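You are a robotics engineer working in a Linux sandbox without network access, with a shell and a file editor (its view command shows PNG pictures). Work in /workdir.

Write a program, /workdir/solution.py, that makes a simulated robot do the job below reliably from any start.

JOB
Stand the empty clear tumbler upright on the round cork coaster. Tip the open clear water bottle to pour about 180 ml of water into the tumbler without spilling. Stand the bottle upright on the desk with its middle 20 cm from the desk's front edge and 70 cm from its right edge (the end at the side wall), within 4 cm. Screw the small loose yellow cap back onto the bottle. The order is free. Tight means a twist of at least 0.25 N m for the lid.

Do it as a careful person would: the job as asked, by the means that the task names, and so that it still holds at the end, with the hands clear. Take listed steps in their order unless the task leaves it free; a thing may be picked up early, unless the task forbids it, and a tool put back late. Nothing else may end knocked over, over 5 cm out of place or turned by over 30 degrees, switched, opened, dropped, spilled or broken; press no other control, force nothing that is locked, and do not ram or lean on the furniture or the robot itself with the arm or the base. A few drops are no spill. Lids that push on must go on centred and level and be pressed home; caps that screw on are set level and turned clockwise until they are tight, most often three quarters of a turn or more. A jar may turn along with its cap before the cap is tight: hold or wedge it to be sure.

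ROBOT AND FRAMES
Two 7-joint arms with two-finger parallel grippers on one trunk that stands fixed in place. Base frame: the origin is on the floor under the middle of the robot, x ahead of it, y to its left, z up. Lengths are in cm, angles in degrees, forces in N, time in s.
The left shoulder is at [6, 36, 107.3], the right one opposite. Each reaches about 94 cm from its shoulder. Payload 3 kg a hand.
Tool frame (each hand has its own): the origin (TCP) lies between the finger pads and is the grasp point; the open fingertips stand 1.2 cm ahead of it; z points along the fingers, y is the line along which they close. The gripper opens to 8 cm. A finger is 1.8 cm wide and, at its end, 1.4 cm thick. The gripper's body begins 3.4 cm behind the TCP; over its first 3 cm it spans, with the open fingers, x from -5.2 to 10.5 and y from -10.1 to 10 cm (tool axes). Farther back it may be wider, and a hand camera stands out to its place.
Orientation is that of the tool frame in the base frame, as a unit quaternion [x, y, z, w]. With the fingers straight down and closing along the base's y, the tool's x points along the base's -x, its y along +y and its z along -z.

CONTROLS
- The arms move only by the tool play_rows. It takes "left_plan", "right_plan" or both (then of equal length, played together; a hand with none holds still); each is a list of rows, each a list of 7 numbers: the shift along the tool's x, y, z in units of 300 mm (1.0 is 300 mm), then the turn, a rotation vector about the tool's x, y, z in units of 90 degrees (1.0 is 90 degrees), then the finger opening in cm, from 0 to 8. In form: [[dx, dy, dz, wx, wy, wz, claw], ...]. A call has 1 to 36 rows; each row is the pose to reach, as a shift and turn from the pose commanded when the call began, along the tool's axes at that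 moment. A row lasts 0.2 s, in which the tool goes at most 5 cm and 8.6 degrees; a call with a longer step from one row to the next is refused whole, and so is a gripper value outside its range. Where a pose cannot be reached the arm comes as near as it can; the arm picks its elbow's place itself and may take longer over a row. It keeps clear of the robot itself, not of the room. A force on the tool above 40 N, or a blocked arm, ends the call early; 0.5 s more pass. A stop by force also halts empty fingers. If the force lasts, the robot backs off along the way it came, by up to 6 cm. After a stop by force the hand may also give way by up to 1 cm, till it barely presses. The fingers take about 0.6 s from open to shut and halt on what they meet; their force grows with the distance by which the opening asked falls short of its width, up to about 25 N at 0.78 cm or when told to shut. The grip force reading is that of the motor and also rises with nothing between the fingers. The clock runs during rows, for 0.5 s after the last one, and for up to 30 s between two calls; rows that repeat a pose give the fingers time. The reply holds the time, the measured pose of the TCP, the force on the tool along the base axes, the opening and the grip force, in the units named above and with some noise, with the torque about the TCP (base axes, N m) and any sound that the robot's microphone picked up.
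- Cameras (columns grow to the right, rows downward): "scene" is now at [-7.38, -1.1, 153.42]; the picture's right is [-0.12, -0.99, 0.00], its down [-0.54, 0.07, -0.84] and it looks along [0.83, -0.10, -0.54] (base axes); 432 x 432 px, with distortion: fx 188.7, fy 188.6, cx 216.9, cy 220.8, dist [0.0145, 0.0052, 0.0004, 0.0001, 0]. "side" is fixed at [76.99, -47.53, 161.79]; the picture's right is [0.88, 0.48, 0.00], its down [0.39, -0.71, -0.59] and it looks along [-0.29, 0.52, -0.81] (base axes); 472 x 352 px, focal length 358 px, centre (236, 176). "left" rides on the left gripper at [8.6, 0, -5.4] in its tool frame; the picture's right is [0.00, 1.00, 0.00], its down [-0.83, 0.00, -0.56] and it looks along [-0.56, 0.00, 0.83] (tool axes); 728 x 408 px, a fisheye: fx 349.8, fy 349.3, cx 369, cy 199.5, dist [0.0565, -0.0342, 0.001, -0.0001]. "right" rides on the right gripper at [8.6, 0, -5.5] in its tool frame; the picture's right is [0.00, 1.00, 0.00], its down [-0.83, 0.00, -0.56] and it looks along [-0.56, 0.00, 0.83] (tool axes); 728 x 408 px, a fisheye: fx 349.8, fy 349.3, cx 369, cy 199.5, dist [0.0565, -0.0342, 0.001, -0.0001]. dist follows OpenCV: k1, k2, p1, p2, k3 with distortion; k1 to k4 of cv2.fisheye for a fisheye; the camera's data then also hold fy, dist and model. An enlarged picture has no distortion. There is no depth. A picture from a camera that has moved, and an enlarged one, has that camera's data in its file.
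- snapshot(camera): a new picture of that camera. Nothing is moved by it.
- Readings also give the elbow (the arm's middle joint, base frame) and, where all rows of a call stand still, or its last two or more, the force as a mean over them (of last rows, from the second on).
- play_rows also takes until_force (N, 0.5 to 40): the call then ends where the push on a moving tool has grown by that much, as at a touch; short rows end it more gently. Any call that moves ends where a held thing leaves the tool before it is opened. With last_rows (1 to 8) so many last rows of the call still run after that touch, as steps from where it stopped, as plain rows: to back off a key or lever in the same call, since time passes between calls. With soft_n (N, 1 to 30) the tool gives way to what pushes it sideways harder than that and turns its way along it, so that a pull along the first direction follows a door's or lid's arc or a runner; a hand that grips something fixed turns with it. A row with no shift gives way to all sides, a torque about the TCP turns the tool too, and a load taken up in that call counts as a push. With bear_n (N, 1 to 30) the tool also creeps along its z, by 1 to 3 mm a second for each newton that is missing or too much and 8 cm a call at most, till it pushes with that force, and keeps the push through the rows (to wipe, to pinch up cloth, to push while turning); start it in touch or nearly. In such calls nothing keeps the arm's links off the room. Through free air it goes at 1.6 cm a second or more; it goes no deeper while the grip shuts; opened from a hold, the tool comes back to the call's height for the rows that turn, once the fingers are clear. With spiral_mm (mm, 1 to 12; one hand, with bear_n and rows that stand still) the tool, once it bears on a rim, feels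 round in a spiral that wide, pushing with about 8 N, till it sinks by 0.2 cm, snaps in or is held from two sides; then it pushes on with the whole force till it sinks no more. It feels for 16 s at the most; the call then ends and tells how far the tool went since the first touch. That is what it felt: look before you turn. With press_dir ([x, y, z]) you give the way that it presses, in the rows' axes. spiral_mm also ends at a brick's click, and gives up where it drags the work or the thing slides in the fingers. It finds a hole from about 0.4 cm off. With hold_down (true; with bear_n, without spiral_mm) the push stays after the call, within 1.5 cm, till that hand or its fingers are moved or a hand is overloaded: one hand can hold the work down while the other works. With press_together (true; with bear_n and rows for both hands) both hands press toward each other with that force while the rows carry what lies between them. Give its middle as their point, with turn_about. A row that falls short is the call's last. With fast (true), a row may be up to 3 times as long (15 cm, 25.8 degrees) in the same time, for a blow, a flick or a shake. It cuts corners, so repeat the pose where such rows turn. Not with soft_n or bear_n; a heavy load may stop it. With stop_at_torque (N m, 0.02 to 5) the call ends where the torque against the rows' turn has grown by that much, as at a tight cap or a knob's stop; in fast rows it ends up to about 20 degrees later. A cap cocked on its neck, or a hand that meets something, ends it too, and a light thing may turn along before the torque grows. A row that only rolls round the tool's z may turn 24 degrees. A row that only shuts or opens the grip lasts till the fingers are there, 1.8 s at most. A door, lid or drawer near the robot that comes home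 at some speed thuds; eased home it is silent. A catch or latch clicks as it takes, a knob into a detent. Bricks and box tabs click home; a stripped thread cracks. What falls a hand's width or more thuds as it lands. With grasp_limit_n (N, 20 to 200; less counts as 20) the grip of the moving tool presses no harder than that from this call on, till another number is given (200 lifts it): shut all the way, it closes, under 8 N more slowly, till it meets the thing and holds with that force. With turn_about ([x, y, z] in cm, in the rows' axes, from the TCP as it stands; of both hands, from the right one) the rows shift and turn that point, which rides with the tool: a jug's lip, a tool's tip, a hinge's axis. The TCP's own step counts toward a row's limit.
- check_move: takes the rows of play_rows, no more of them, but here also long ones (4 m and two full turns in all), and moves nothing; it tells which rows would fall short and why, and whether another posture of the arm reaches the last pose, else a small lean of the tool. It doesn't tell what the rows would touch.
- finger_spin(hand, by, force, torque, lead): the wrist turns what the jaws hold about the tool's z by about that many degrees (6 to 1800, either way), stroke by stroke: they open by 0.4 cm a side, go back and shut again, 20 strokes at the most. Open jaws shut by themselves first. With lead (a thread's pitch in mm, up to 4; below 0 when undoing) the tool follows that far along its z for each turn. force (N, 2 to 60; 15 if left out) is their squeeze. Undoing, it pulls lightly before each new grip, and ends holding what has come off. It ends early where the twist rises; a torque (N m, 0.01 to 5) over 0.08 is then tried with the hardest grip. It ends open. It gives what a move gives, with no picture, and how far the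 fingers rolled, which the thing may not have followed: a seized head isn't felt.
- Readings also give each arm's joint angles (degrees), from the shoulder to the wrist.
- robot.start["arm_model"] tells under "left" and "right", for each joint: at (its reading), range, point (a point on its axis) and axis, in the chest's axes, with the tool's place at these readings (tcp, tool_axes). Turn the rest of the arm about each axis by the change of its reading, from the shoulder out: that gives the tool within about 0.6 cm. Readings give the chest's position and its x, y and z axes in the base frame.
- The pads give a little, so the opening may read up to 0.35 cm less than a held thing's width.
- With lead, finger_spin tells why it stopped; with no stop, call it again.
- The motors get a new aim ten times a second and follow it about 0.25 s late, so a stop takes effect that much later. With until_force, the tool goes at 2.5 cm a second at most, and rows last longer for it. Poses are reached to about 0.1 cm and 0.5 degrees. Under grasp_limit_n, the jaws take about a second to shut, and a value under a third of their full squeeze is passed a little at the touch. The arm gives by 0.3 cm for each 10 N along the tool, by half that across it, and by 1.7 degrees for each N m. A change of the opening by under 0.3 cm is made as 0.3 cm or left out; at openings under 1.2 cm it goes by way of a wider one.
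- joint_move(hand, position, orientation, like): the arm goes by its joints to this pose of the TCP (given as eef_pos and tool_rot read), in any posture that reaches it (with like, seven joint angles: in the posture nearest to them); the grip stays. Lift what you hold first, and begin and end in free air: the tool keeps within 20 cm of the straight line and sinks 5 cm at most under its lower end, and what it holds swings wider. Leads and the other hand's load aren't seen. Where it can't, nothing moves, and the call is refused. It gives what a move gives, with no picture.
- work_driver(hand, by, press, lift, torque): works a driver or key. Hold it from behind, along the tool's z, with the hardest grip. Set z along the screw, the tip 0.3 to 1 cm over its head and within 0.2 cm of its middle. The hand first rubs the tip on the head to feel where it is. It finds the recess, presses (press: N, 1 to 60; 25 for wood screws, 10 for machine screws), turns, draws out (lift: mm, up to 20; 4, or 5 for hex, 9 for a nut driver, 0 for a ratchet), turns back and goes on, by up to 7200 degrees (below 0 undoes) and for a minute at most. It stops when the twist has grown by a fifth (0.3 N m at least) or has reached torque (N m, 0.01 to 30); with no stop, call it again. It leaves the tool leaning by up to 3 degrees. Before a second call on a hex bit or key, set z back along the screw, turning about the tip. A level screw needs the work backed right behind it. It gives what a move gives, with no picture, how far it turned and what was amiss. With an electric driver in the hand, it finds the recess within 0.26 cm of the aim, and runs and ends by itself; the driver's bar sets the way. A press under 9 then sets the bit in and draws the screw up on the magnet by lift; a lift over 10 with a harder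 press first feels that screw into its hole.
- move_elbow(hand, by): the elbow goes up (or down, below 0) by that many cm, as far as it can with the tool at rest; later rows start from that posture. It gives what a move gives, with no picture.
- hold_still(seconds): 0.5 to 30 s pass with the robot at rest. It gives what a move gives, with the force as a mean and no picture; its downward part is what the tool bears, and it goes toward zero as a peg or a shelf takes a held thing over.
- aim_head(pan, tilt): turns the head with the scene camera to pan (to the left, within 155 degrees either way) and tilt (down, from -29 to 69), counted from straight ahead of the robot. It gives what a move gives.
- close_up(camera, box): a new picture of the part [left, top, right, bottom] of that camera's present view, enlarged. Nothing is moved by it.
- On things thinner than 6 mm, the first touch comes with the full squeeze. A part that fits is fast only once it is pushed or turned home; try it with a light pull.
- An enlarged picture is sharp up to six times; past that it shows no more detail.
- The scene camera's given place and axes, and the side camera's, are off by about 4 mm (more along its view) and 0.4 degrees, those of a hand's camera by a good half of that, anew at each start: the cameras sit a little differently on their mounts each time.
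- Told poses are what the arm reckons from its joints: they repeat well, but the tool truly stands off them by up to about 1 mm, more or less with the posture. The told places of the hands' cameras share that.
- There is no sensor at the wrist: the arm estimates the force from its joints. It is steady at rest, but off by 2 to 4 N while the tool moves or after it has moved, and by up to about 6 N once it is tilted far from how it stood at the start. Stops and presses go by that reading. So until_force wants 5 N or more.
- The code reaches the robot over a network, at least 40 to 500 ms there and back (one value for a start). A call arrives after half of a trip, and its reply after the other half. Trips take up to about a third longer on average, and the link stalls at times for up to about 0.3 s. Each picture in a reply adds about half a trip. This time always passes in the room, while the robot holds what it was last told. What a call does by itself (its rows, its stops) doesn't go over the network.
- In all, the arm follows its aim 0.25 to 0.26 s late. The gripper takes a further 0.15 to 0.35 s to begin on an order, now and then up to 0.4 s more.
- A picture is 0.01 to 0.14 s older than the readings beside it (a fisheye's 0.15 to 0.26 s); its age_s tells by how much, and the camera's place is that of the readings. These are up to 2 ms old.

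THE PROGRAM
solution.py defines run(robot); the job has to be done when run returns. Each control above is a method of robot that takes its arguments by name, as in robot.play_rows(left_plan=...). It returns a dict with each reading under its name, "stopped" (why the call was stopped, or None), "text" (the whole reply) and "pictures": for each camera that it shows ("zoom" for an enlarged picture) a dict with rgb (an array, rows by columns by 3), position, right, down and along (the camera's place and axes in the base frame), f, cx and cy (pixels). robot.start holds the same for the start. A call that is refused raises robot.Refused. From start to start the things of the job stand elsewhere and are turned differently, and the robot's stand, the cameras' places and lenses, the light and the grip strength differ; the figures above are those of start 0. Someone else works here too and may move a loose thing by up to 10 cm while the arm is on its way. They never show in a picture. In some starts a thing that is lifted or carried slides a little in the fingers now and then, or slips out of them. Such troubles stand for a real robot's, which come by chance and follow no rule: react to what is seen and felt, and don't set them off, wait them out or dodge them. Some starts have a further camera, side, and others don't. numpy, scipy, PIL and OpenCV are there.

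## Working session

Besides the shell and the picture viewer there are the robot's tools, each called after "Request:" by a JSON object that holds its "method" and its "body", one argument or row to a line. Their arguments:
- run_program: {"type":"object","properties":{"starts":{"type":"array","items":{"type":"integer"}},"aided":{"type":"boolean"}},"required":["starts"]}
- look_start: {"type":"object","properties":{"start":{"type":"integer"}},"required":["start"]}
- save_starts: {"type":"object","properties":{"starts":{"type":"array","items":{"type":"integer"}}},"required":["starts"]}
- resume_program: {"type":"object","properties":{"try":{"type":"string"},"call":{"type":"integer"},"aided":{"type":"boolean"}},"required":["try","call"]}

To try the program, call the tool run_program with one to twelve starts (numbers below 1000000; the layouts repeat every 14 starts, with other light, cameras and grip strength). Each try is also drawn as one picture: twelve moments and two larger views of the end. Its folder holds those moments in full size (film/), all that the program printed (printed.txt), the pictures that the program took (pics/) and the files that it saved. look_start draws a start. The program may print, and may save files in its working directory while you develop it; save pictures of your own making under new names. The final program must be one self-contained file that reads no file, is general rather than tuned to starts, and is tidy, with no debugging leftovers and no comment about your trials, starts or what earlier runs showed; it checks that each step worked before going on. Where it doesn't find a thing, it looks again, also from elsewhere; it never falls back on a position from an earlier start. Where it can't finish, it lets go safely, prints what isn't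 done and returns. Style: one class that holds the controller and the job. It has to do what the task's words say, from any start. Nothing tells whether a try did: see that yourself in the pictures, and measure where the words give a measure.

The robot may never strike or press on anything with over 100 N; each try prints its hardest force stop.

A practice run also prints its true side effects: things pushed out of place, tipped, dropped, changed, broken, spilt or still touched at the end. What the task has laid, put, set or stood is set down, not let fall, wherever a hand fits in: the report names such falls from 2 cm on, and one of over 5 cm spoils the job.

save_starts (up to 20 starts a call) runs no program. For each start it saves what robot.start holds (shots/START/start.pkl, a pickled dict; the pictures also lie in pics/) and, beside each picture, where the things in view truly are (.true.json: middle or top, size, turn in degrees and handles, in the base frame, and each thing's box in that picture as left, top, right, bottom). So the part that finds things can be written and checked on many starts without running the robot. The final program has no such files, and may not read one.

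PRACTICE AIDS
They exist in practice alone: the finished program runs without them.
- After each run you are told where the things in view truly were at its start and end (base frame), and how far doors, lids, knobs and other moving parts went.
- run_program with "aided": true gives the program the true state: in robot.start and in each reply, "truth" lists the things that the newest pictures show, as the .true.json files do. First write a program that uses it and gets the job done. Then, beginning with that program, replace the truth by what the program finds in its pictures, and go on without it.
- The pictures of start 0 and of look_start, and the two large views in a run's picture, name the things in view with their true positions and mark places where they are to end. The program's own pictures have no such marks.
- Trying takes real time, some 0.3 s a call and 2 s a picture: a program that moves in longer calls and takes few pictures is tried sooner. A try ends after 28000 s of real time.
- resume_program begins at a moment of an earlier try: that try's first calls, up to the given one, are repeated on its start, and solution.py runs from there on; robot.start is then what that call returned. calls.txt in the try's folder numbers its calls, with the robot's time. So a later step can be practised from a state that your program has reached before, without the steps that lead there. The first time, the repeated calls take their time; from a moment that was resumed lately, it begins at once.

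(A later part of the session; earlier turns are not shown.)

Request:
{"method": "run_program", "body": {
  "starts": [112,113,114,115,116,117,118,119,120,121,122,123],
  "aided": true
}}

```text
start 112: the program ran to its end; ended at 240 s after 116 calls; force stops 0; side effects: none; picture: runs/024_start112/film.png
truly, at the start (base frame, cm): tumbler middle [62.1, -23.7, 79.6], turned -44.0 degrees; coaster top [76.8, 1.3, 75.6], turned -92.0 degrees; water bottle middle [71.5, 17.8, 85.6], turned -5.0 degrees; desk top [100.5, 3.0, 75.0], turned -90.0 degrees; lid middle [67.2, 8.0, 75.6], turned -90.0 degrees
truly, at the end (base frame, cm): tumbler middle [76.7, 1.2, 80.2], turned -43.0 degrees; coaster top [76.8, 1.3, 75.6], turned -92.0 degrees; water bottle middle [77.9, -8.4, 85.6], turned -14.0 degrees; desk top [100.5, 3.0, 75.0], turned -90.0 degrees; lid middle [77.9, -8.4, 96.0], turned 30.0 degrees
truly, parts that move: desk left drawer slides from 0 (shut) to 380 (open) mm: 0 at the start, 0 to 0 on the way, 0 at the end; desk right drawer slides from 0 (shut) to 380 (open) mm: 0 at the start, 0 to 0 on the way, 0 at the end; hand vacuum power button slides from 0 (shut) to 2 (open) mm: -0 at the start, -0 to -0 on the way, -0 at the end; desk cleaner bottle trigger turns from 0 (shut) to 20 (open) degrees: -0 at the start, -0 to -0 on the way, -0 at the end
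Done, with 180 ml

start 113: the program ran to its end; ended at 273 s after 145 calls; force stops 0; side effects: none; picture: runs/024_start113/film.png
truly, at the start (base frame, cm): tumbler middle [78.2, -21.9, 79.6], turned -76.0 degrees; coaster top [63.7, 13.7, 75.6], turned 26.0 degrees; water bottle middle [80.1, 9.4, 85.6], turned -75.0 degrees; desk top [100.5, -2.0, 75.0], turned -90.0 degrees; coaster middle [63.7, 13.7, 75.3], turned 26.0 degrees; lid middle [69.0, 1.7, 75.6], turned -90.0 degrees
truly, at the end (base frame, cm): tumbler middle [63.7, 13.6, 80.2], turned -76.0 degrees; coaster top [63.7, 13.7, 75.6], turned 26.0 degrees; water bottle middle [78.2, -14.1, 85.6], turned -40.0 degrees; desk top [100.5, -2.0, 75.0], turned -90.0 degrees; lid middle [78.2, -14.1, 96.0], turned 32.0 degrees
truly, parts that move: desk left drawer slides from 0 (shut) to 380 (open) mm: 0 at the start, 0 to 0 on the way, 0 at the end; desk right drawer slides from 0 (shut) to 380 (open) mm: 0 at the start, 0 to 0 on the way, 0 at the end; hand vacuum power button slides from 0 (shut) to 2 (open) mm: -0 at the start, -0 to -0 on the way, -0 at the end
[63] t=111 w=269 SLIP left bottle [ 37.94  17.19  84.67 -42.77  90.   180.  ] the arm fell short {'centre': [38.2, 16.9, 87.3], 'tilt': 0}
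Setback: the arm fell short
Done, with 180 ml

start 114: the program ran to its end; ended at 459 s after 226 calls; force stops 0; side effects: none; picture: runs/024_start114/film.png
truly, at the start (base frame, cm): tumbler middle [71.8, -17.4, 79.6], turned -133.0 degrees; coaster top [84.5, -4.3, 75.6], turned -90.0 degrees; water bottle middle [77.4, 10.4, 85.6], turned -93.0 degrees; desk top [105.5, -2.0, 75.0], turned -90.0 degrees
truly, at the end (base frame, cm): tumbler middle [84.3, -4.3, 80.2], turned 165.0 degrees; coaster top [84.5, -4.3, 75.6], turned -90.0 degrees; water bottle middle [82.7, -14.2, 85.6], turned -131.0 degrees; desk top [105.5, -2.0, 75.0], turned -90.0 degrees; lid middle [82.7, -14.2, 96.0], turned 132.0 degrees
truly, parts that move: desk left drawer slides from 0 (shut) to 380 (open) mm: 0 at the start, 0 to 0 on the way, 0 at the end; desk right drawer slides from 0 (shut) to 380 (open) mm: 0 at the start, 0 to 0 on the way, 0 at the end; desk cleaner bottle trigger turns from 0 (shut) to 20 (open) degrees: -0 at the start, -0 to -0 on the way, -0 at the end; hand vacuum power button slides from 0 (shut) to 2 (open) mm: -0 at the start, -0 to -0 on the way, -0 at the end
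Setback: the cap does not go on
Done, with 180 ml

start 115: the program ran to its end; ended at 249 s after 118 calls; force stops 0; side effects: none; picture: runs/024_start115/film.png
truly, at the start (base frame, cm): tumbler middle [74.9, -25.1, 79.6], turned -39.0 degrees; coaster top [64.9, -11.9, 75.6], turned 80.0 degrees; water bottle middle [91.1, 12.5, 85.6], turned 125.0 degrees; desk top [100.5, -2.0, 75.0], turned -90.0 degrees; lid middle [69.0, 1.0, 75.6], turned -90.0 degrees; coaster middle [64.9, -11.9, 75.3], turned 80.0 degrees
truly, at the end (base frame, cm): tumbler middle [64.7, -12.0, 80.2], turned -36.0 degrees; coaster top [64.9, -11.9, 75.6], turned 80.0 degrees; water bottle middle [78.3, -14.1, 85.6], turned 105.0 degrees; desk top [100.5, -2.0, 75.0], turned -90.0 degrees; lid middle [78.3, -14.1, 96.0], turned 31.0 degrees; coaster middle [64.9, -11.9, 75.3], turned 80.0 degrees
truly, parts that move: desk left drawer slides from 0 (shut) to 380 (open) mm: 0 at the start, 0 to 0 on the way, 0 at the end; desk right drawer slides from 0 (shut) to 380 (open) mm: 0 at the start, 0 to 0 on the way, 0 at the end; hand vacuum power button slides from 0 (shut) to 2 (open) mm: -0 at the start, -0 to -0 on the way, -0 at the end; desk cleaner bottle trigger turns from 0 (shut) to 20 (open) degrees: -0 at the start, -0 to -0 on the way, -0 at the end
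Done, with 180 ml

start 116: the program ran to its end; ended at 321 s after 183 calls; force stops 1, the hardest at 59 N; side effects: none; picture: runs/024_start116/film.png
truly, at the start (base frame, cm): tumbler middle [62.8, -4.9, 79.6], turned 15.0 degrees; coaster top [79.5, 0.4, 75.6], turned -90.0 degrees; water bottle middle [78.5, 15.4, 85.6], turned -90.0 degrees; desk top [100.5, 3.0, 75.0], turned -90.0 degrees; lid middle [69.0, 5.4, 75.6], turned -90.0 degrees
truly, at the end (base frame, cm): tumbler middle [79.3, 0.2, 80.2], turned 82.0 degrees; coaster top [79.6, 0.4, 75.6], turned -90.0 degrees; water bottle middle [78.1, -8.9, 85.6], turned -92.0 degrees; desk top [100.5, 3.0, 75.0], turned -90.0 degrees; lid middle [78.1, -8.9, 96.0], turned 48.0 degrees
truly, parts that move: desk left drawer slides from 0 (shut) to 380 (open) mm: 0 at the start, 0 to 0 on the way, 0 at the end; desk right drawer slides from 0 (shut) to 380 (open) mm: 0 at the start, 0 to 0 on the way, 0 at the end; hand vacuum power button slides from 0 (shut) to 2 (open) mm: -0 at the start, -0 to -0 on the way, -0 at the end; desk cleaner bottle trigger turns from 0 (shut) to 20 (open) degrees: -0 at the start, -0 to -0 on the way, -0 at the end
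[9] t=17 w=33 MOVED? tumbler [62.74 -5.08 75.  ] -> [68.88 -2.11 75.  ]
[11] t=18 w=38 SLIP right None [69.46  5.8  84.77 20.04  0.    0.  ] stopped in row 4 (right hand): the force on the tool passed  None
Setback: stopped in row 4 (right hand): the force on the tool passed its limit at 59 N (the readings are from after the stop); the commanded pose is now the measured one
[86] t=145 w=377 SLIP right cap [ 69.91 -10.73  78.1   26.35   0.     0.  ] the cap slipped out {'centre': [70.4, -16.2, 75.6], 'tilt': 0}
Setback: the cap slipped out
Done, with 180 ml

start 117: the program ran to its end; ended at 233 s after 119 calls; force stops 0; side effects: none; picture: runs/024_start117/film.png
truly, at the start (base frame, cm): tumbler middle [69.0, -11.7, 79.6], turned 35.0 degrees; coaster top [79.5, 0.9, 75.6], turned -90.0 degrees; water bottle middle [74.9, 14.0, 85.6], turned 95.0 degrees; desk top [100.5, 3.0, 75.0], turned -90.0 degrees
truly, at the end (base frame, cm): tumbler middle [79.1, 0.8, 80.2], turned 74.0 degrees; coaster top [79.5, 0.9, 75.6], turned -90.0 degrees; water bottle middle [77.9, -9.0, 85.6], turned 90.0 degrees; desk top [100.5, 3.0, 75.0], turned -90.0 degrees; lid middle [77.9, -9.0, 96.0], turned 42.0 degrees
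truly, parts that move: desk left drawer slides from 0 (shut) to 380 (open) mm: 0 at the start, 0 to 0 on the way, 0 at the end; desk right drawer slides from 0 (shut) to 380 (open) mm: 0 at the start, 0 to 0 on the way, 0 at the end; hand vacuum power button slides from 0 (shut) to 2 (open) mm: -0 at the start, -0 to -0 on the way, -0 at the end; desk cleaner bottle trigger turns from 0 (shut) to 20 (open) degrees: -0 at the start, -0 to -0 on the way, -0 at the end
[106] t=212 w=552 MOVED? coaster [79.07  0.91 75.  ] -> [79.77  2.09 75.  ]
Done, with 180 ml

start 118: the program ran to its end; ended at 241 s after 117 calls; force stops 0; side effects: none; picture: runs/024_start118/film.png
truly, at the start (base frame, cm): tumbler middle [69.1, -19.5, 79.6], turned -4.0 degrees; coaster top [79.5, -2.0, 75.6], turned -90.0 degrees; water bottle middle [71.5, 13.4, 85.6], turned -121.0 degrees; desk top [100.5, -2.0, 75.0], turned -90.0 degrees; lid middle [69.0, 3.0, 75.6], turned -90.0 degrees
truly, at the end (base frame, cm): tumbler middle [79.3, -2.1, 80.2], turned -2.0 degrees; coaster top [79.5, -2.0, 75.6], turned -90.0 degrees; water bottle middle [78.0, -13.8, 85.6], turned -140.0 degrees; desk top [100.5, -2.0, 75.0], turned -90.0 degrees; lid middle [78.0, -13.8, 96.0], turned -154.0 degrees
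truly, parts that move: desk left drawer slides from 0 (shut) to 380 (open) mm: 0 at the start, 0 to 0 on the way, 0 at the end; desk right drawer slides from 0 (shut) to 380 (open) mm: 0 at the start, 0 to 0 on the way, 0 at the end; hand vacuum power button slides from 0 (shut) to 2 (open) mm: -0 at the start, -0 to -0 on the way, -0 at the end; desk cleaner bottle trigger turns from 0 (shut) to 20 (open) degrees: -0 at the start, -0 to -0 on the way, -0 at the end
Done, with 180 ml

start 119: the program ran to its end; ended at 235 s after 117 calls; force stops 0; side effects: none; picture: runs/024_start119/film.png
truly, at the start (base frame, cm): tumbler middle [75.8, -42.4, 79.6], turned -87.0 degrees; coaster top [69.9, -6.7, 75.6], turned -167.0 degrees; water bottle middle [82.0, 14.2, 85.6], turned 93.0 degrees; desk top [105.5, 3.0, 75.0], turned -90.0 degrees; lid middle [74.0, 5.6, 75.6], turned -90.0 degrees
truly, at the end (base frame, cm): tumbler middle [69.7, -7.0, 80.2], turned -84.0 degrees; coaster top [69.9, -6.7, 75.6], turned -167.0 degrees; water bottle middle [82.9, -9.3, 85.6], turned 110.0 degrees; desk top [105.5, 3.0, 75.0], turned -90.0 degrees; lid middle [82.9, -9.3, 96.0], turned -37.0 degrees
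truly, parts that move: desk left drawer slides from 0 (shut) to 380 (open) mm: 0 at the start, 0 to 0 on the way, 0 at the end; desk right drawer slides from 0 (shut) to 380 (open) mm: 0 at the start, 0 to 0 on the way, 0 at the end; hand vacuum power button slides from 0 (shut) to 2 (open) mm: -0 at the start, -0 to -0 on the way, -0 at the end; desk fan speed dial turns from 0 (shut) to 120 (open) degrees: 0 at the start, 0 to 0 on the way, 0 at the end; desk fan vanes turns from 0 (shut) to 180 (open) degrees: 0 at the start, 0 to 0 on the way, 0 at the end
[39] t=71 w=155 MOVED? coaster [69.66 -6.84 75.  ] -> [69.82 -5.52 75.  ]
[41] t=75 w=166 MOVED? coaster [69.82 -5.52 75.  ] -> [69.66 -7.09 75.  ]
[52] t=94 w=202 MOVED? coaster [69.82 -5.52 75.  ] -> [69.63 -7.12 75.  ]
[117] t=234 w=563 MOVED? coaster [69.82 -5.52 75.  ] -> [69.63 -7.13 75.  ]
Done, with 180 ml

start 120: the program ran to its end; ended at 226 s after 118 calls; force stops 0; side effects: none; picture: runs/024_start120/film.png
truly, at the start (base frame, cm): tumbler middle [80.1, -18.6, 79.6], turned -71.0 degrees; coaster top [76.7, 8.0, 75.6], turned -90.0 degrees; water bottle middle [75.7, 23.0, 85.6], turned -90.0 degrees; desk top [100.5, 8.0, 75.0], turned -90.0 degrees; lid middle [66.2, 13.0, 75.6], turned -90.0 degrees
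truly, at the end (base frame, cm): tumbler middle [76.7, 7.8, 80.2], turned -132.0 degrees; coaster top [76.8, 8.1, 75.6], turned -90.0 degrees; water bottle middle [77.6, -4.6, 85.6], turned -113.0 degrees; desk top [100.5, 8.0, 75.0], turned -90.0 degrees; lid middle [77.6, -4.6, 96.0], turned 23.0 degrees
truly, parts that move: desk left drawer slides from 0 (shut) to 380 (open) mm: 0 at the start, 0 to 0 on the way, 0 at the end; desk right drawer slides from 0 (shut) to 380 (open) mm: 0 at the start, 0 to 0 on the way, 0 at the end; hand vacuum power button slides from 0 (shut) to 2 (open) mm: -0 at the start, -0 to -0 on the way, -0 at the end; desk fan speed dial turns from 0 (shut) to 120 (open) degrees: 0 at the start, 0 to 0 on the way, 0 at the end; desk cleaner bottle trigger turns from 0 (shut) to 20 (open) degrees: -0 at the start, -0 to -0 on the way, -0 at the end
Done, with 180 ml

start 121: the program ran to its end; ended at 248 s after 120 calls; force stops 0; side effects: none; picture: runs/024_start121/film.png
truly, at the start (base frame, cm): tumbler middle [66.3, -29.2, 79.6], turned -139.0 degrees; coaster top [78.8, 6.2, 75.6], turned 80.0 degrees; water bottle middle [94.0, 20.8, 85.6], turned 61.0 degrees; desk top [100.5, 3.0, 75.0], turned -90.0 degrees
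truly, at the end (base frame, cm): tumbler middle [78.7, 6.0, 80.2], turned -140.0 degrees; coaster top [78.8, 6.2, 75.6], turned 80.0 degrees; water bottle middle [78.0, -9.0, 85.6], turned 39.0 degrees; desk top [100.5, 3.0, 75.0], turned -90.0 degrees; lid middle [78.0, -9.0, 96.0], turned 41.0 degrees
truly, parts that move: desk left drawer slides from 0 (shut) to 380 (open) mm: 0 at the start, 0 to 0 on the way, 0 at the end; desk right drawer slides from 0 (shut) to 380 (open) mm: 0 at the start, 0 to 0 on the way, 0 at the end; hand vacuum power button slides from 0 (shut) to 2 (open) mm: -0 at the start, -0 to -0 on the way, -0 at the end; desk fan speed dial turns from 0 (shut) to 120 (open) degrees: 0 at the start, 0 to 0 on the way, 0 at the end; desk fan vanes turns from 0 (shut) to 180 (open) degrees: 0 at the start, 0 to 0 on the way, 0 at the end; desk cleaner bottle trigger turns from 0 (shut) to 20 (open) degrees: -0 at the start, -0 to -0 on the way, -0 at the end
Done, with 180 ml

start 122: the program ran to its end; ended at 234 s after 120 calls; force stops 0; side effects: none; picture: runs/024_start122/film.png
truly, at the start (base frame, cm): tumbler middle [61.1, -13.6, 79.6], turned -75.0 degrees; coaster top [61.0, 18.7, 75.6], turned 12.0 degrees; water bottle middle [71.4, 18.0, 85.6], turned -90.0 degrees; desk top [95.5, 3.0, 75.0], turned -90.0 degrees; coaster middle [61.0, 18.7, 75.3], turned 12.0 degrees; lid middle [61.9, 8.0, 75.6], turned -90.0 degrees
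truly, at the end (base frame, cm): tumbler middle [60.9, 18.7, 80.2], turned -93.0 degrees; coaster top [61.0, 18.7, 75.6], turned 12.0 degrees; water bottle middle [73.3, -9.0, 85.6], turned -24.0 degrees; desk top [95.5, 3.0, 75.0], turned -90.0 degrees; lid middle [73.3, -9.0, 96.0], turned 37.0 degrees; coaster middle [61.0, 18.7, 75.3], turned 12.0 degrees
truly, parts that move: desk left drawer slides from 0 (shut) to 380 (open) mm: 0 at the start, 0 to 0 on the way, 0 at the end; desk right drawer slides from 0 (shut) to 380 (open) mm: 0 at the start, 0 to 0 on the way, 0 at the end; hand vacuum power button slides from 0 (shut) to 2 (open) mm: -0 at the start, -0 to -0 on the way, -0 at the end
Done, with 180 ml

start 123: the program ran to its end; ended at 373 s after 191 calls; force stops 0; side effects: none; picture: runs/024_start123/film.png
truly, at the start (base frame, cm): tumbler middle [57.3, 1.0, 79.6], turned 33.0 degrees; coaster top [73.7, 6.4, 75.6], turned 89.0 degrees; water bottle middle [66.3, 17.3, 85.6], turned 166.0 degrees; desk top [95.5, 3.0, 75.0], turned -90.0 degrees
truly, at the end (base frame, cm): tumbler middle [73.9, 6.0, 80.2], turned 124.0 degrees; coaster top [73.8, 6.4, 75.6], turned 89.0 degrees; water bottle middle [72.9, -9.1, 85.6], turned 144.0 degrees; desk top [95.5, 3.0, 75.0], turned -90.0 degrees; lid middle [72.9, -9.1, 96.0], turned 28.0 degrees
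truly, parts that move: desk left drawer slides from 0 (shut) to 380 (open) mm: 0 at the start, 0 to 0 on the way, 0 at the end; desk right drawer slides from 0 (shut) to 380 (open) mm: 0 at the start, 0 to 0 on the way, 0 at the end; desk cleaner bottle trigger turns from 0 (shut) to 20 (open) degrees: -0 at the start, -0 to -0 on the way, -0 at the end
  [95] ['heard: thud']
[96] t=184 w=483 SLIP right cap [ 61.22 -17.17  99.01  26.93   0.     0.  ] the cap slipped out {'centre': [62.3, -21.0, 75.6], 'tilt': 0}
Setback: the cap slipped out
Done, with 180 ml
```

```bash
cd /workdir; wc -l src/*.py job.py; ls runs | tail -20
```

```text
   145 src/a_head.py
   145 src/b_vision.py
   255 src/c_control.py
   100 src/d_look.py
   138 src/e_handle.py
   202 src/f_job.py
   211 src/g_rest.py
  1196 job.py
  2392 total
022_start100
022_start101
022_start103
022_start106
023_start100
023_start101
023_start103
023_start106
024_start112
024_start113
024_start114
024_start115
024_start116
024_start117
024_start118
024_start119
024_start120
024_start121
024_start122
024_start123
```

```bash
cd /workdir; cat src/a_head.py src/b_vision.py
```

```text
"""Stand the tumbler on the coaster, pour 180 ml into it, cap the bottle and stand it at its place.

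The right hand moves the tumbler, watches the pour, fits the cap and carries the closed bottle.
The left hand pours and holds the bottle against the twist. Things are found with the hand
cameras, and every move is first rehearsed on a model of the arms.

Units are cm, degrees and ml. A pose is [x, y, z, yaw, pitch, roll]: pitch 0 points the fingers
down, pitch 90 points them level toward yaw, and roll turns about the fingers.
"""
import itertools
import math

import cv2
import numpy as np
from scipy.optimize import brentq
from scipy.spatial.transform import Rotation

# The job
POUR_ML = 180.0
GOAL_FROM_FRONT, GOAL_FROM_RIGHT, GOAL_TOLERANCE = 20.0, 70.0, 4.0
TIGHT_TORQUE = 0.4

# The things: heights count from each thing's foot
DESK_TOP = 75.0
COASTER_RADIUS, COASTER_HEIGHT = 5.0, 0.6
CAP_RADIUS, CAP_HEIGHT = 1.6, 1.32
RIM_RADIUS, TUMBLER_HEIGHT = 3.82, 9.2
TUMBLER_INSIDE = np.array([[1.1, 3.25], [9.2, 3.68]])  # height, radius
BOTTLE_RADIUS, BOTTLE_HEIGHT, MOUTH_RADIUS = 3.2, 21.3, 1.1
BOTTLE_INSIDE = np.array([[0.15, 2.6], [1.0, 3.12], [13.6, 3.12], [15, 2.9], [19.3, 1.15], [21.3, 1.1]])
CAP_SEATED, CAP_TIGHT = 20.65, 20.38  # the cap's lower edge on the neck
THREAD_PITCH_MM = 3.2
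OUTLINES = {  # stacked cylinders: radius, top
    "tumbler": [(4.0, TUMBLER_HEIGHT)],
    "bottle": [(3.25, 16.5), (2.3, 19.0), (1.7, 21.8)],
    "cap": [(CAP_RADIUS, CAP_HEIGHT)],
    "coaster": [(COASTER_RADIUS, COASTER_HEIGHT)],
}

# The handling
CAMERA_IN_TOOL, CAMERA_LEAN = np.array([8.6, 0.0, -5.45]), 34.0
FINGERTIP = 1.2
PAD_BORDER = np.array([[0.73, 5.07, 0.91], [0.73, 5.05, -0.49], [0.73, 4.04, -1.46]])  # of the black pad, fully open
CARRY_HEIGHT, CARRY_SPEED = 1.7, 8.0
TUMBLER_SWING = 0.5  # held by its rim, its foot hangs this much toward the fingers
BOTTLE_GRIP_HEIGHT, BOTTLE_GRIP_SHORT = 8.0, 0.4
OPENINGS = {("right", "tumbler"): 4.0, ("right", "cap"): 5.0, ("right", "bottle"): 6.0, ("left", "bottle"): 8.0}
GRIPPED = {("right", "tumbler"): (0.15, 1.0), ("right", "cap"): (2.7, 3.4), ("right", "bottle"): (2.7, 3.5),
           ("left", "bottle"): (5.6, 6.6)}
YAWS = {"left": range(-110, 11, 5), "right": range(-100, 221, 10)}
BACK_FROM_FRONT, BACK_HEIGHT = 48.0, 25.0  # the back of the desk is never entered
CLUTTER_HEIGHT = 15.0  # taken for all that lies about nearer the front
REST = {"left": np.array([58.0, 30.0, 120.0, -15.0, 0.0, 0.0]), "right": np.array([58.0, -24.0, 118.0, 15.0, 0.0, 0.0])}
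SIDE_GRIP_POSE = np.array([66.0, 34.0, 116.0, -45.0, 90.0, 180.0])
SIDE_GRIP_POSTURE = [-80.0, 30.0, 90.0, 125.0, 135.0, 30.0, 20.0]
SUNKEN_ARM = 72.0  # from this angle of the second joint on, the elbow hangs too low to reach across the desk
LOOKOUTS = np.array([[62.0, 2.0, 116.0, 30.0, 0.0, 0.0], [66.0, -42.0, 114.0, -10.0, 0.0, 0.0],
                     [74.0, -14.0, 114.0, 60.0, 15.0, 0.0], [54.0, -12.0, 110.0, 0.0, 0.0, 0.0]])
PARKING_Y = -34.0
LIP_SHORT = 0.6  # the stream leaves the lip this far before the tumbler's middle
AIM_TILT, WATCH_DIP = 55.0, 20.0
POUR_SLACK = 7.0
HOVER, FIRST_TURN = 1.4, 100.0
ATTEMPTS, ROUNDS = 5, 8

UP = np.array([0.0, 0.0, 1.0])
NO_ARM = np.array([[0.0, 0.0, -100.0, 0.0]])
OTHER = {"left": "right", "right": "left"}


class Setback(Exception):
    """A step did not work out and has to be tried again from a safe state."""


def turn_of(pose):
    """Rotation matrices of one or more poses."""
    pose = np.asarray(pose, float)
    angles = pose[..., 3:].reshape(-1, 3) * [1, -1, 1] + [0, 180, 0]
    return Rotation.from_euler("ZYZ", angles, degrees=True).as_matrix().reshape(pose.shape[:-1] + (3, 3))


def pose_with(point, in_tool, yaw, pitch, roll=0.0):
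    """The pose that brings a point which rides with the tool to the given point."""
    pose = np.array([0.0, 0.0, 0.0, yaw, pitch, roll])
    pose[:3] = point - turn_of(pose) @ np.asarray(in_tool, float)
    return pose


def shifted(pose, shift):
    return pose + np.concatenate([shift, np.zeros(3)])


def heading(yaw):
    return np.array([math.cos(math.radians(yaw)), math.sin(math.radians(yaw)), 0.0])


def circle(count):
    angle = np.arange(count) * 2 * math.pi / count
    return np.stack([np.cos(angle), np.sin(angle), np.zeros(count)], axis=1)


def apart(a, b):
    """Distance along the desk."""
    return np.linalg.norm(np.asarray(a)[..., :2] - np.asarray(b)[..., :2], axis=-1)


def hand_balls(opening):
    """The gripper, its camera and the wrist as rows of x, y, z, radius; the four finger balls come first."""
    balls = [(0, side * (opening / 2 + out), z, radius)
             for side in (-1, 1) for out, z, radius in ((0.7, 0.2, 1.0), (1.1, -2.0, 1.4))]
    balls += [(5.3 * x, 10.2 * y, z, 0) for x, y, _ in circle(16) for z in (-3.4, -7.0, -10.0)]
    balls += [(x, y, -3.4, 0) for x in (-2.5, 2.5) for y in (-5.5, -2, 2, 5.5)]
    balls += [(x, y, z, 0) for x in (7.0, 11.0) for y in (-1.5, 1.5) for z in (-4.0, -8.0)]
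    balls += [(0, -5.2, -8, 4.6), (0, 5.2, -8, 4.6), (9, 0, -6.2, 2.0), (0, 0, -13.5, 5.0),
              (4.5, 0, -13.0, 4.2), (0, 0, -20.7, 5.8), (0, 0, -25.5, 5.5)]
    return np.array(balls, float)


def thing_balls(name):
    """An upright thing as rows of x, y, z, radius, about the middle of its foot."""
    radius, height = OUTLINES[name][0][0], OUTLINES[name][-1][1]
    balls = [(*(radius * point), 0) for point in circle(10)]
    for z in np.arange(radius, height, 2.5):
        balls.append((0, 0, z, next(r for r, top in OUTLINES[name] if z <= top)))
    return np.array(balls, float)


def tumbler_volume(level):
    """Water in the tumbler when its surface stands that high over the foot."""
    floor, low = TUMBLER_INSIDE[0]
    high = np.interp(level, *TUMBLER_INSIDE.T)
    return math.pi * max(level - floor, 0.0) * (low * low + low * high + high * high) / 3


def bottle_capacity(tilt):
    """The most water that stays in the bottle at that tilt."""
    z = np.linspace(BOTTLE_INSIDE[0, 0], BOTTLE_HEIGHT, 200)
    radius = np.interp(z, *BOTTLE_INSIDE.T)
    surface = np.clip((MOUTH_RADIUS - (BOTTLE_HEIGHT - z) / math.tan(math.radians(tilt))) / radius, -1, 1)
    area = radius ** 2 * (np.arccos(surface) - surface * np.sqrt(1 - surface ** 2))
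    return float(area.sum() * (z[1] - z[0]))


def tilt_that_keeps(volume):
    return brentq(lambda tilt: bottle_capacity(tilt) - volume, 30, 120, xtol=0.005)

def arc(radius, height, first, last, count=16):
    """Part of a circle about a thing's axis, as rows of: toward the camera, across, up."""
    angle = np.radians(np.linspace(first, last, count))
    return np.stack([radius * np.cos(angle), radius * np.sin(angle), np.full(count, height)], axis=1)


def flanks(low_radius, low, high_radius, high):
    """The right and the left outline of a cone, in the same terms."""
    ends = np.array([[0.12 * low_radius, low_radius, low], [0.12 * high_radius, high_radius, high]])
    return np.linspace(*ends, 8), np.linspace(*ends[::-1], 8) * [1, -1, 1]


def cap_cues(height, breadth=0.15, clear=0.12):
    return [("gold", "bright", arc(1.5, height + 1.27, 105, 255, 24), breadth, clear),
            ("gold", "bright", arc(1.52, height + 0.07, -75, 75, 24), breadth, clear)]


# What things look like. A cue holds: a channel of the picture, the kind of contour in it, the
# contour's points, its breadth, and the contrast that counts as clear.
CUES = {
    "tumbler": [("dark", "ridge", arc(3.88, 9.1, 0, 350, 48), 0.5, 0.15)],
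    "bottle": [("gold", "ridge", arc(1.48, 20.05, -90, 90), 0.35, 0.08),
               ("green", "ridge", arc(BOTTLE_RADIUS, 11.0, -65, 65), 0.4, 0.03),
               ("green", "bright", arc(BOTTLE_RADIUS, 6.25, -65, 65), 0.12, 0.05)]
    + [("yellow", "dim", flank, 0.35, 0.05) for flank in flanks(BOTTLE_RADIUS, 7.0, BOTTLE_RADIUS, 11.0)],
    "cap": cap_cues(0.0),
    "coaster": [("speckle", "bright", arc(COASTER_RADIUS, 0.5, 0, 345, 24), 1.0, 0.4),
                ("speckle", "area", arc(2.5, 0.6, 0, 315, 12), 1.0, 0.4),
                ("green", "dim", arc(COASTER_RADIUS, 0.6, 100, 260), 0.35, 0.02),
                ("dark", "bright", arc(COASTER_RADIUS, 0.0, -80, 80), 0.3, 0.1)],
    "closed bottle": cap_cues(CAP_TIGHT),
    "held cap": cap_cues(0.0, 0.05, 0.3),
    "near rim": [("dark", "ridge", arc(3.87, 9.15, -90, 90, 24), 0.35, 0.15)],
    "tumbler wall": [("yellow", "groove", flank, 0.35, 0.03) for flank in flanks(3.5, 3.0, 3.77, 8.0)],
    "collar": [("yellow", "bright", arc(1.545, 19.87, -85, 85, 40), 0.05, 0.3)],
    "water": [("green", "bright", arc(3.48, -0.1, -60, 60, 24), 0.12, 0.012),
              ("green", "dim", arc(3.48, 0.16, -60, 60, 24), 0.12, 0.012),
              ("green", "bright", arc(3.48, 0.18, 110, 250, 24), 0.12, 0.012)],
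    # These are given in axes of their own: the bottle's, the tool's and the desk's.
    "ring": [("gold", "ridge", arc(1.48, 20.05, 0, 350, 36), 0.3, 0.08)],
    "pads": [("dark", "bright", np.linspace(*PAD_BORDER[i:i + 2], 12)[1:-1][::-side] * [1, side, 1], 0.05, 1.0)
             for side in (1, -1) for i in (0, 1)],
    "front edge": [(name, kind, np.linspace([0, 60, 0], [0, -70, 0], 66), 0.6, clear)
                   for name, kind, clear in (("bare", "bright", 0.7), ("dark", "dim", 0.4))],
    "right edge": [("yellow", "bright", np.linspace([2, 0, 0], [26, 0, 0], 24), 0.6, 0.1)],
}
LEAST_SCORE = {"tumbler": 0.39, "bottle": 0.32, "closed bottle": 0.42, "cap": 0.42, "coaster": 0.53, "held cap": 0.3,
               "collar": 0.3, "near rim": 0.45, "tumbler wall": 0.2, "water": 0.26, "ring": 0.3, "pads": 0.3,
               "front edge": 0.24, "right edge": 0.3}


def project(picture, points):
    """The pixels at which points of the base frame appear."""
    axes = np.array([picture["right"], picture["down"], picture["along"]], np.float32)
    x, y, z = np.moveaxis((points - picture["position"]).astype(np.float32) @ axes.T, -1, 0)
    if picture.get("model") == "fisheye":
        radius = np.hypot(x, y) + 1e-6
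        angle = np.minimum(np.arctan2(radius, z), 1.3)
        scale = angle * np.polyval(np.float32([*picture["dist"][::-1], 1]), angle * angle) / radius
    else:
        scale = 1 / np.maximum(z, 1e-3)
    return np.stack([picture["cx"] + picture["f"] * scale * x,
                     picture["cy"] + picture.get("fy", picture["f"]) * scale * y], axis=-1)


def sample(image, pixels):
    """Values of an image at a grid of pixels; not a number outside it."""
    parts = [cv2.remap(image, part, None, cv2.INTER_LINEAR, borderValue=(np.nan,) * 3)
             for part in np.array_split(pixels.astype(np.float32), 1 + len(pixels) // 30000)]
    return np.concatenate(parts)


def channel(picture, name):
    """A quality of each pixel whose contrasts are the same in light and shade; it is kept with the picture."""
    if name in picture:
        return picture[name]
    if name == "gold":  # yellower than the wood of the desk
        yellow = channel(picture, "yellow")
        image = np.maximum(yellow, np.percentile(yellow[::4, ::4], 70))
    elif name == "wood":
        yellow = channel(picture, "yellow")
        image = np.float32((yellow > 0.5 * np.percentile(yellow[::4, ::4], 80)) & (channel(picture, "green") < -0.04))
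    elif name == "bare":  # the desk with nothing on it
        wood, yellow, dark = (channel(picture, other) for other in ("wood", "yellow", "dark"))
        image = wood * (yellow > 0.68 * np.median(yellow[wood > 0])) * (dark < np.median(dark[wood > 0]) + 0.7)
    elif name == "speckle":  # fine detail that runs all ways, over a whole patch, as in cork
        wood = channel(picture, "wood")
        energy = np.log(np.maximum(cv2.cornerMinEigenVal(channel(picture, "dark"), 5), 1e-7)) / 2
        image = cv2.GaussianBlur(np.clip(energy - np.median(energy[wood > 0]), 0, 1.5) * wood, (0, 0), 1.2)
        image = cv2.morphologyEx(image, cv2.MORPH_OPEN, cv2.getStructuringElement(cv2.MORPH_ELLIPSE, (13, 13)))
    else:
        rgb = cv2.GaussianBlur(picture["rgb"].astype(np.float32), (0, 0), max(0.6, picture["f"] / 900)) + 8
        red, green, blue = np.moveaxis(rgb, -1, 0)
        picture.update(yellow=1 - blue / np.minimum(red, green), green=(green - red) / (green + red),
                       dark=-np.log(red + green + blue))
        image = picture[name]
    picture[name] = image
    return image


def match(picture, cues, feet, axes=None):
    """How well the picture shows a thing's contours if it stands at each of the feet; 1 is the best."""
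    if axes is None:
        toward = (picture["position"] - feet) * [1, 1, 0] / apart(picture["position"], feet)[:, None]
        axes = np.stack([toward, np.cross(UP, toward), np.broadcast_to(UP, feet.shape)], axis=1)
    scores = []
    for name, kind, contour, breadth, clear in cues:
        points = feet[:, None] + contour @ axes
        image, pixels = channel(picture, name), project(picture, points)
        size = breadth * picture["f"] / np.linalg.norm(picture["position"] - points[:, len(contour) // 2], axis=1)
        outward = np.gradient(pixels, axis=1)[..., ::-1] * np.float32([-1, 1])
        outward *= (np.maximum(size, 1.3)[:, None] / (np.linalg.norm(outward, axis=2) + 1e-6))[..., None]
        inner, on, outer = (sample(image, pixels + side * outward) for side in (-1, 0, 1))
        contrast = {"bright": inner - outer, "dim": outer - inner, "area": on,
                    "ridge": on - np.maximum(inner, outer), "groove": np.minimum(inner, outer) - on}[kind]
        contrast = np.nan_to_num(contrast).clip(-clear / 2, None)
        scores.append(contrast / (np.abs(contrast) + clear))
    return np.hstack(scores).mean(axis=1)


def grid(reach, step):
    """Points that fill a box about the origin."""
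    lines = [np.arange(-math.ceil(half / step), math.ceil(half / step) + 1) * step for half in reach]
    return np.stack(np.meshgrid(*lines, indexing="ij"), axis=-1).reshape(-1, 3)


def locate(picture, cues, middle, reach, step, axes=None):
    """The foot within reach of the middle at which the picture shows the cues best, and its score."""
    directions = np.eye(3) if axes is None else axes
    feet = middle + grid(reach, step) @ directions
    for _ in range(4):
        scores = match(picture, cues, feet, axes)
        best = feet[np.argsort(-scores)[:12]]
        feet = (best[:, None] + grid(np.sign(reach) * step, step / 2) @ directions).reshape(-1, 3)
        step /= 2
    return best[0], scores.max()


def locate_in_all(pictures, cues, middle, reach):
    """The foot on which several pictures agree most, and the best single score."""
    candidates = [locate(picture, cues, middle, reach, 0.33)[0] for picture in pictures]
    fits = [[locate(picture, cues, foot, (0.5, 0.5, 0), 0.25) for picture in pictures] for foot in candidates]
    feet, scores = map(np.array, zip(*max(fits, key=lambda fit: sum(score for _, score in fit))))
    return np.average(feet, axis=0, weights=np.maximum(scores, 0.01) ** 4), scores.max()
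```

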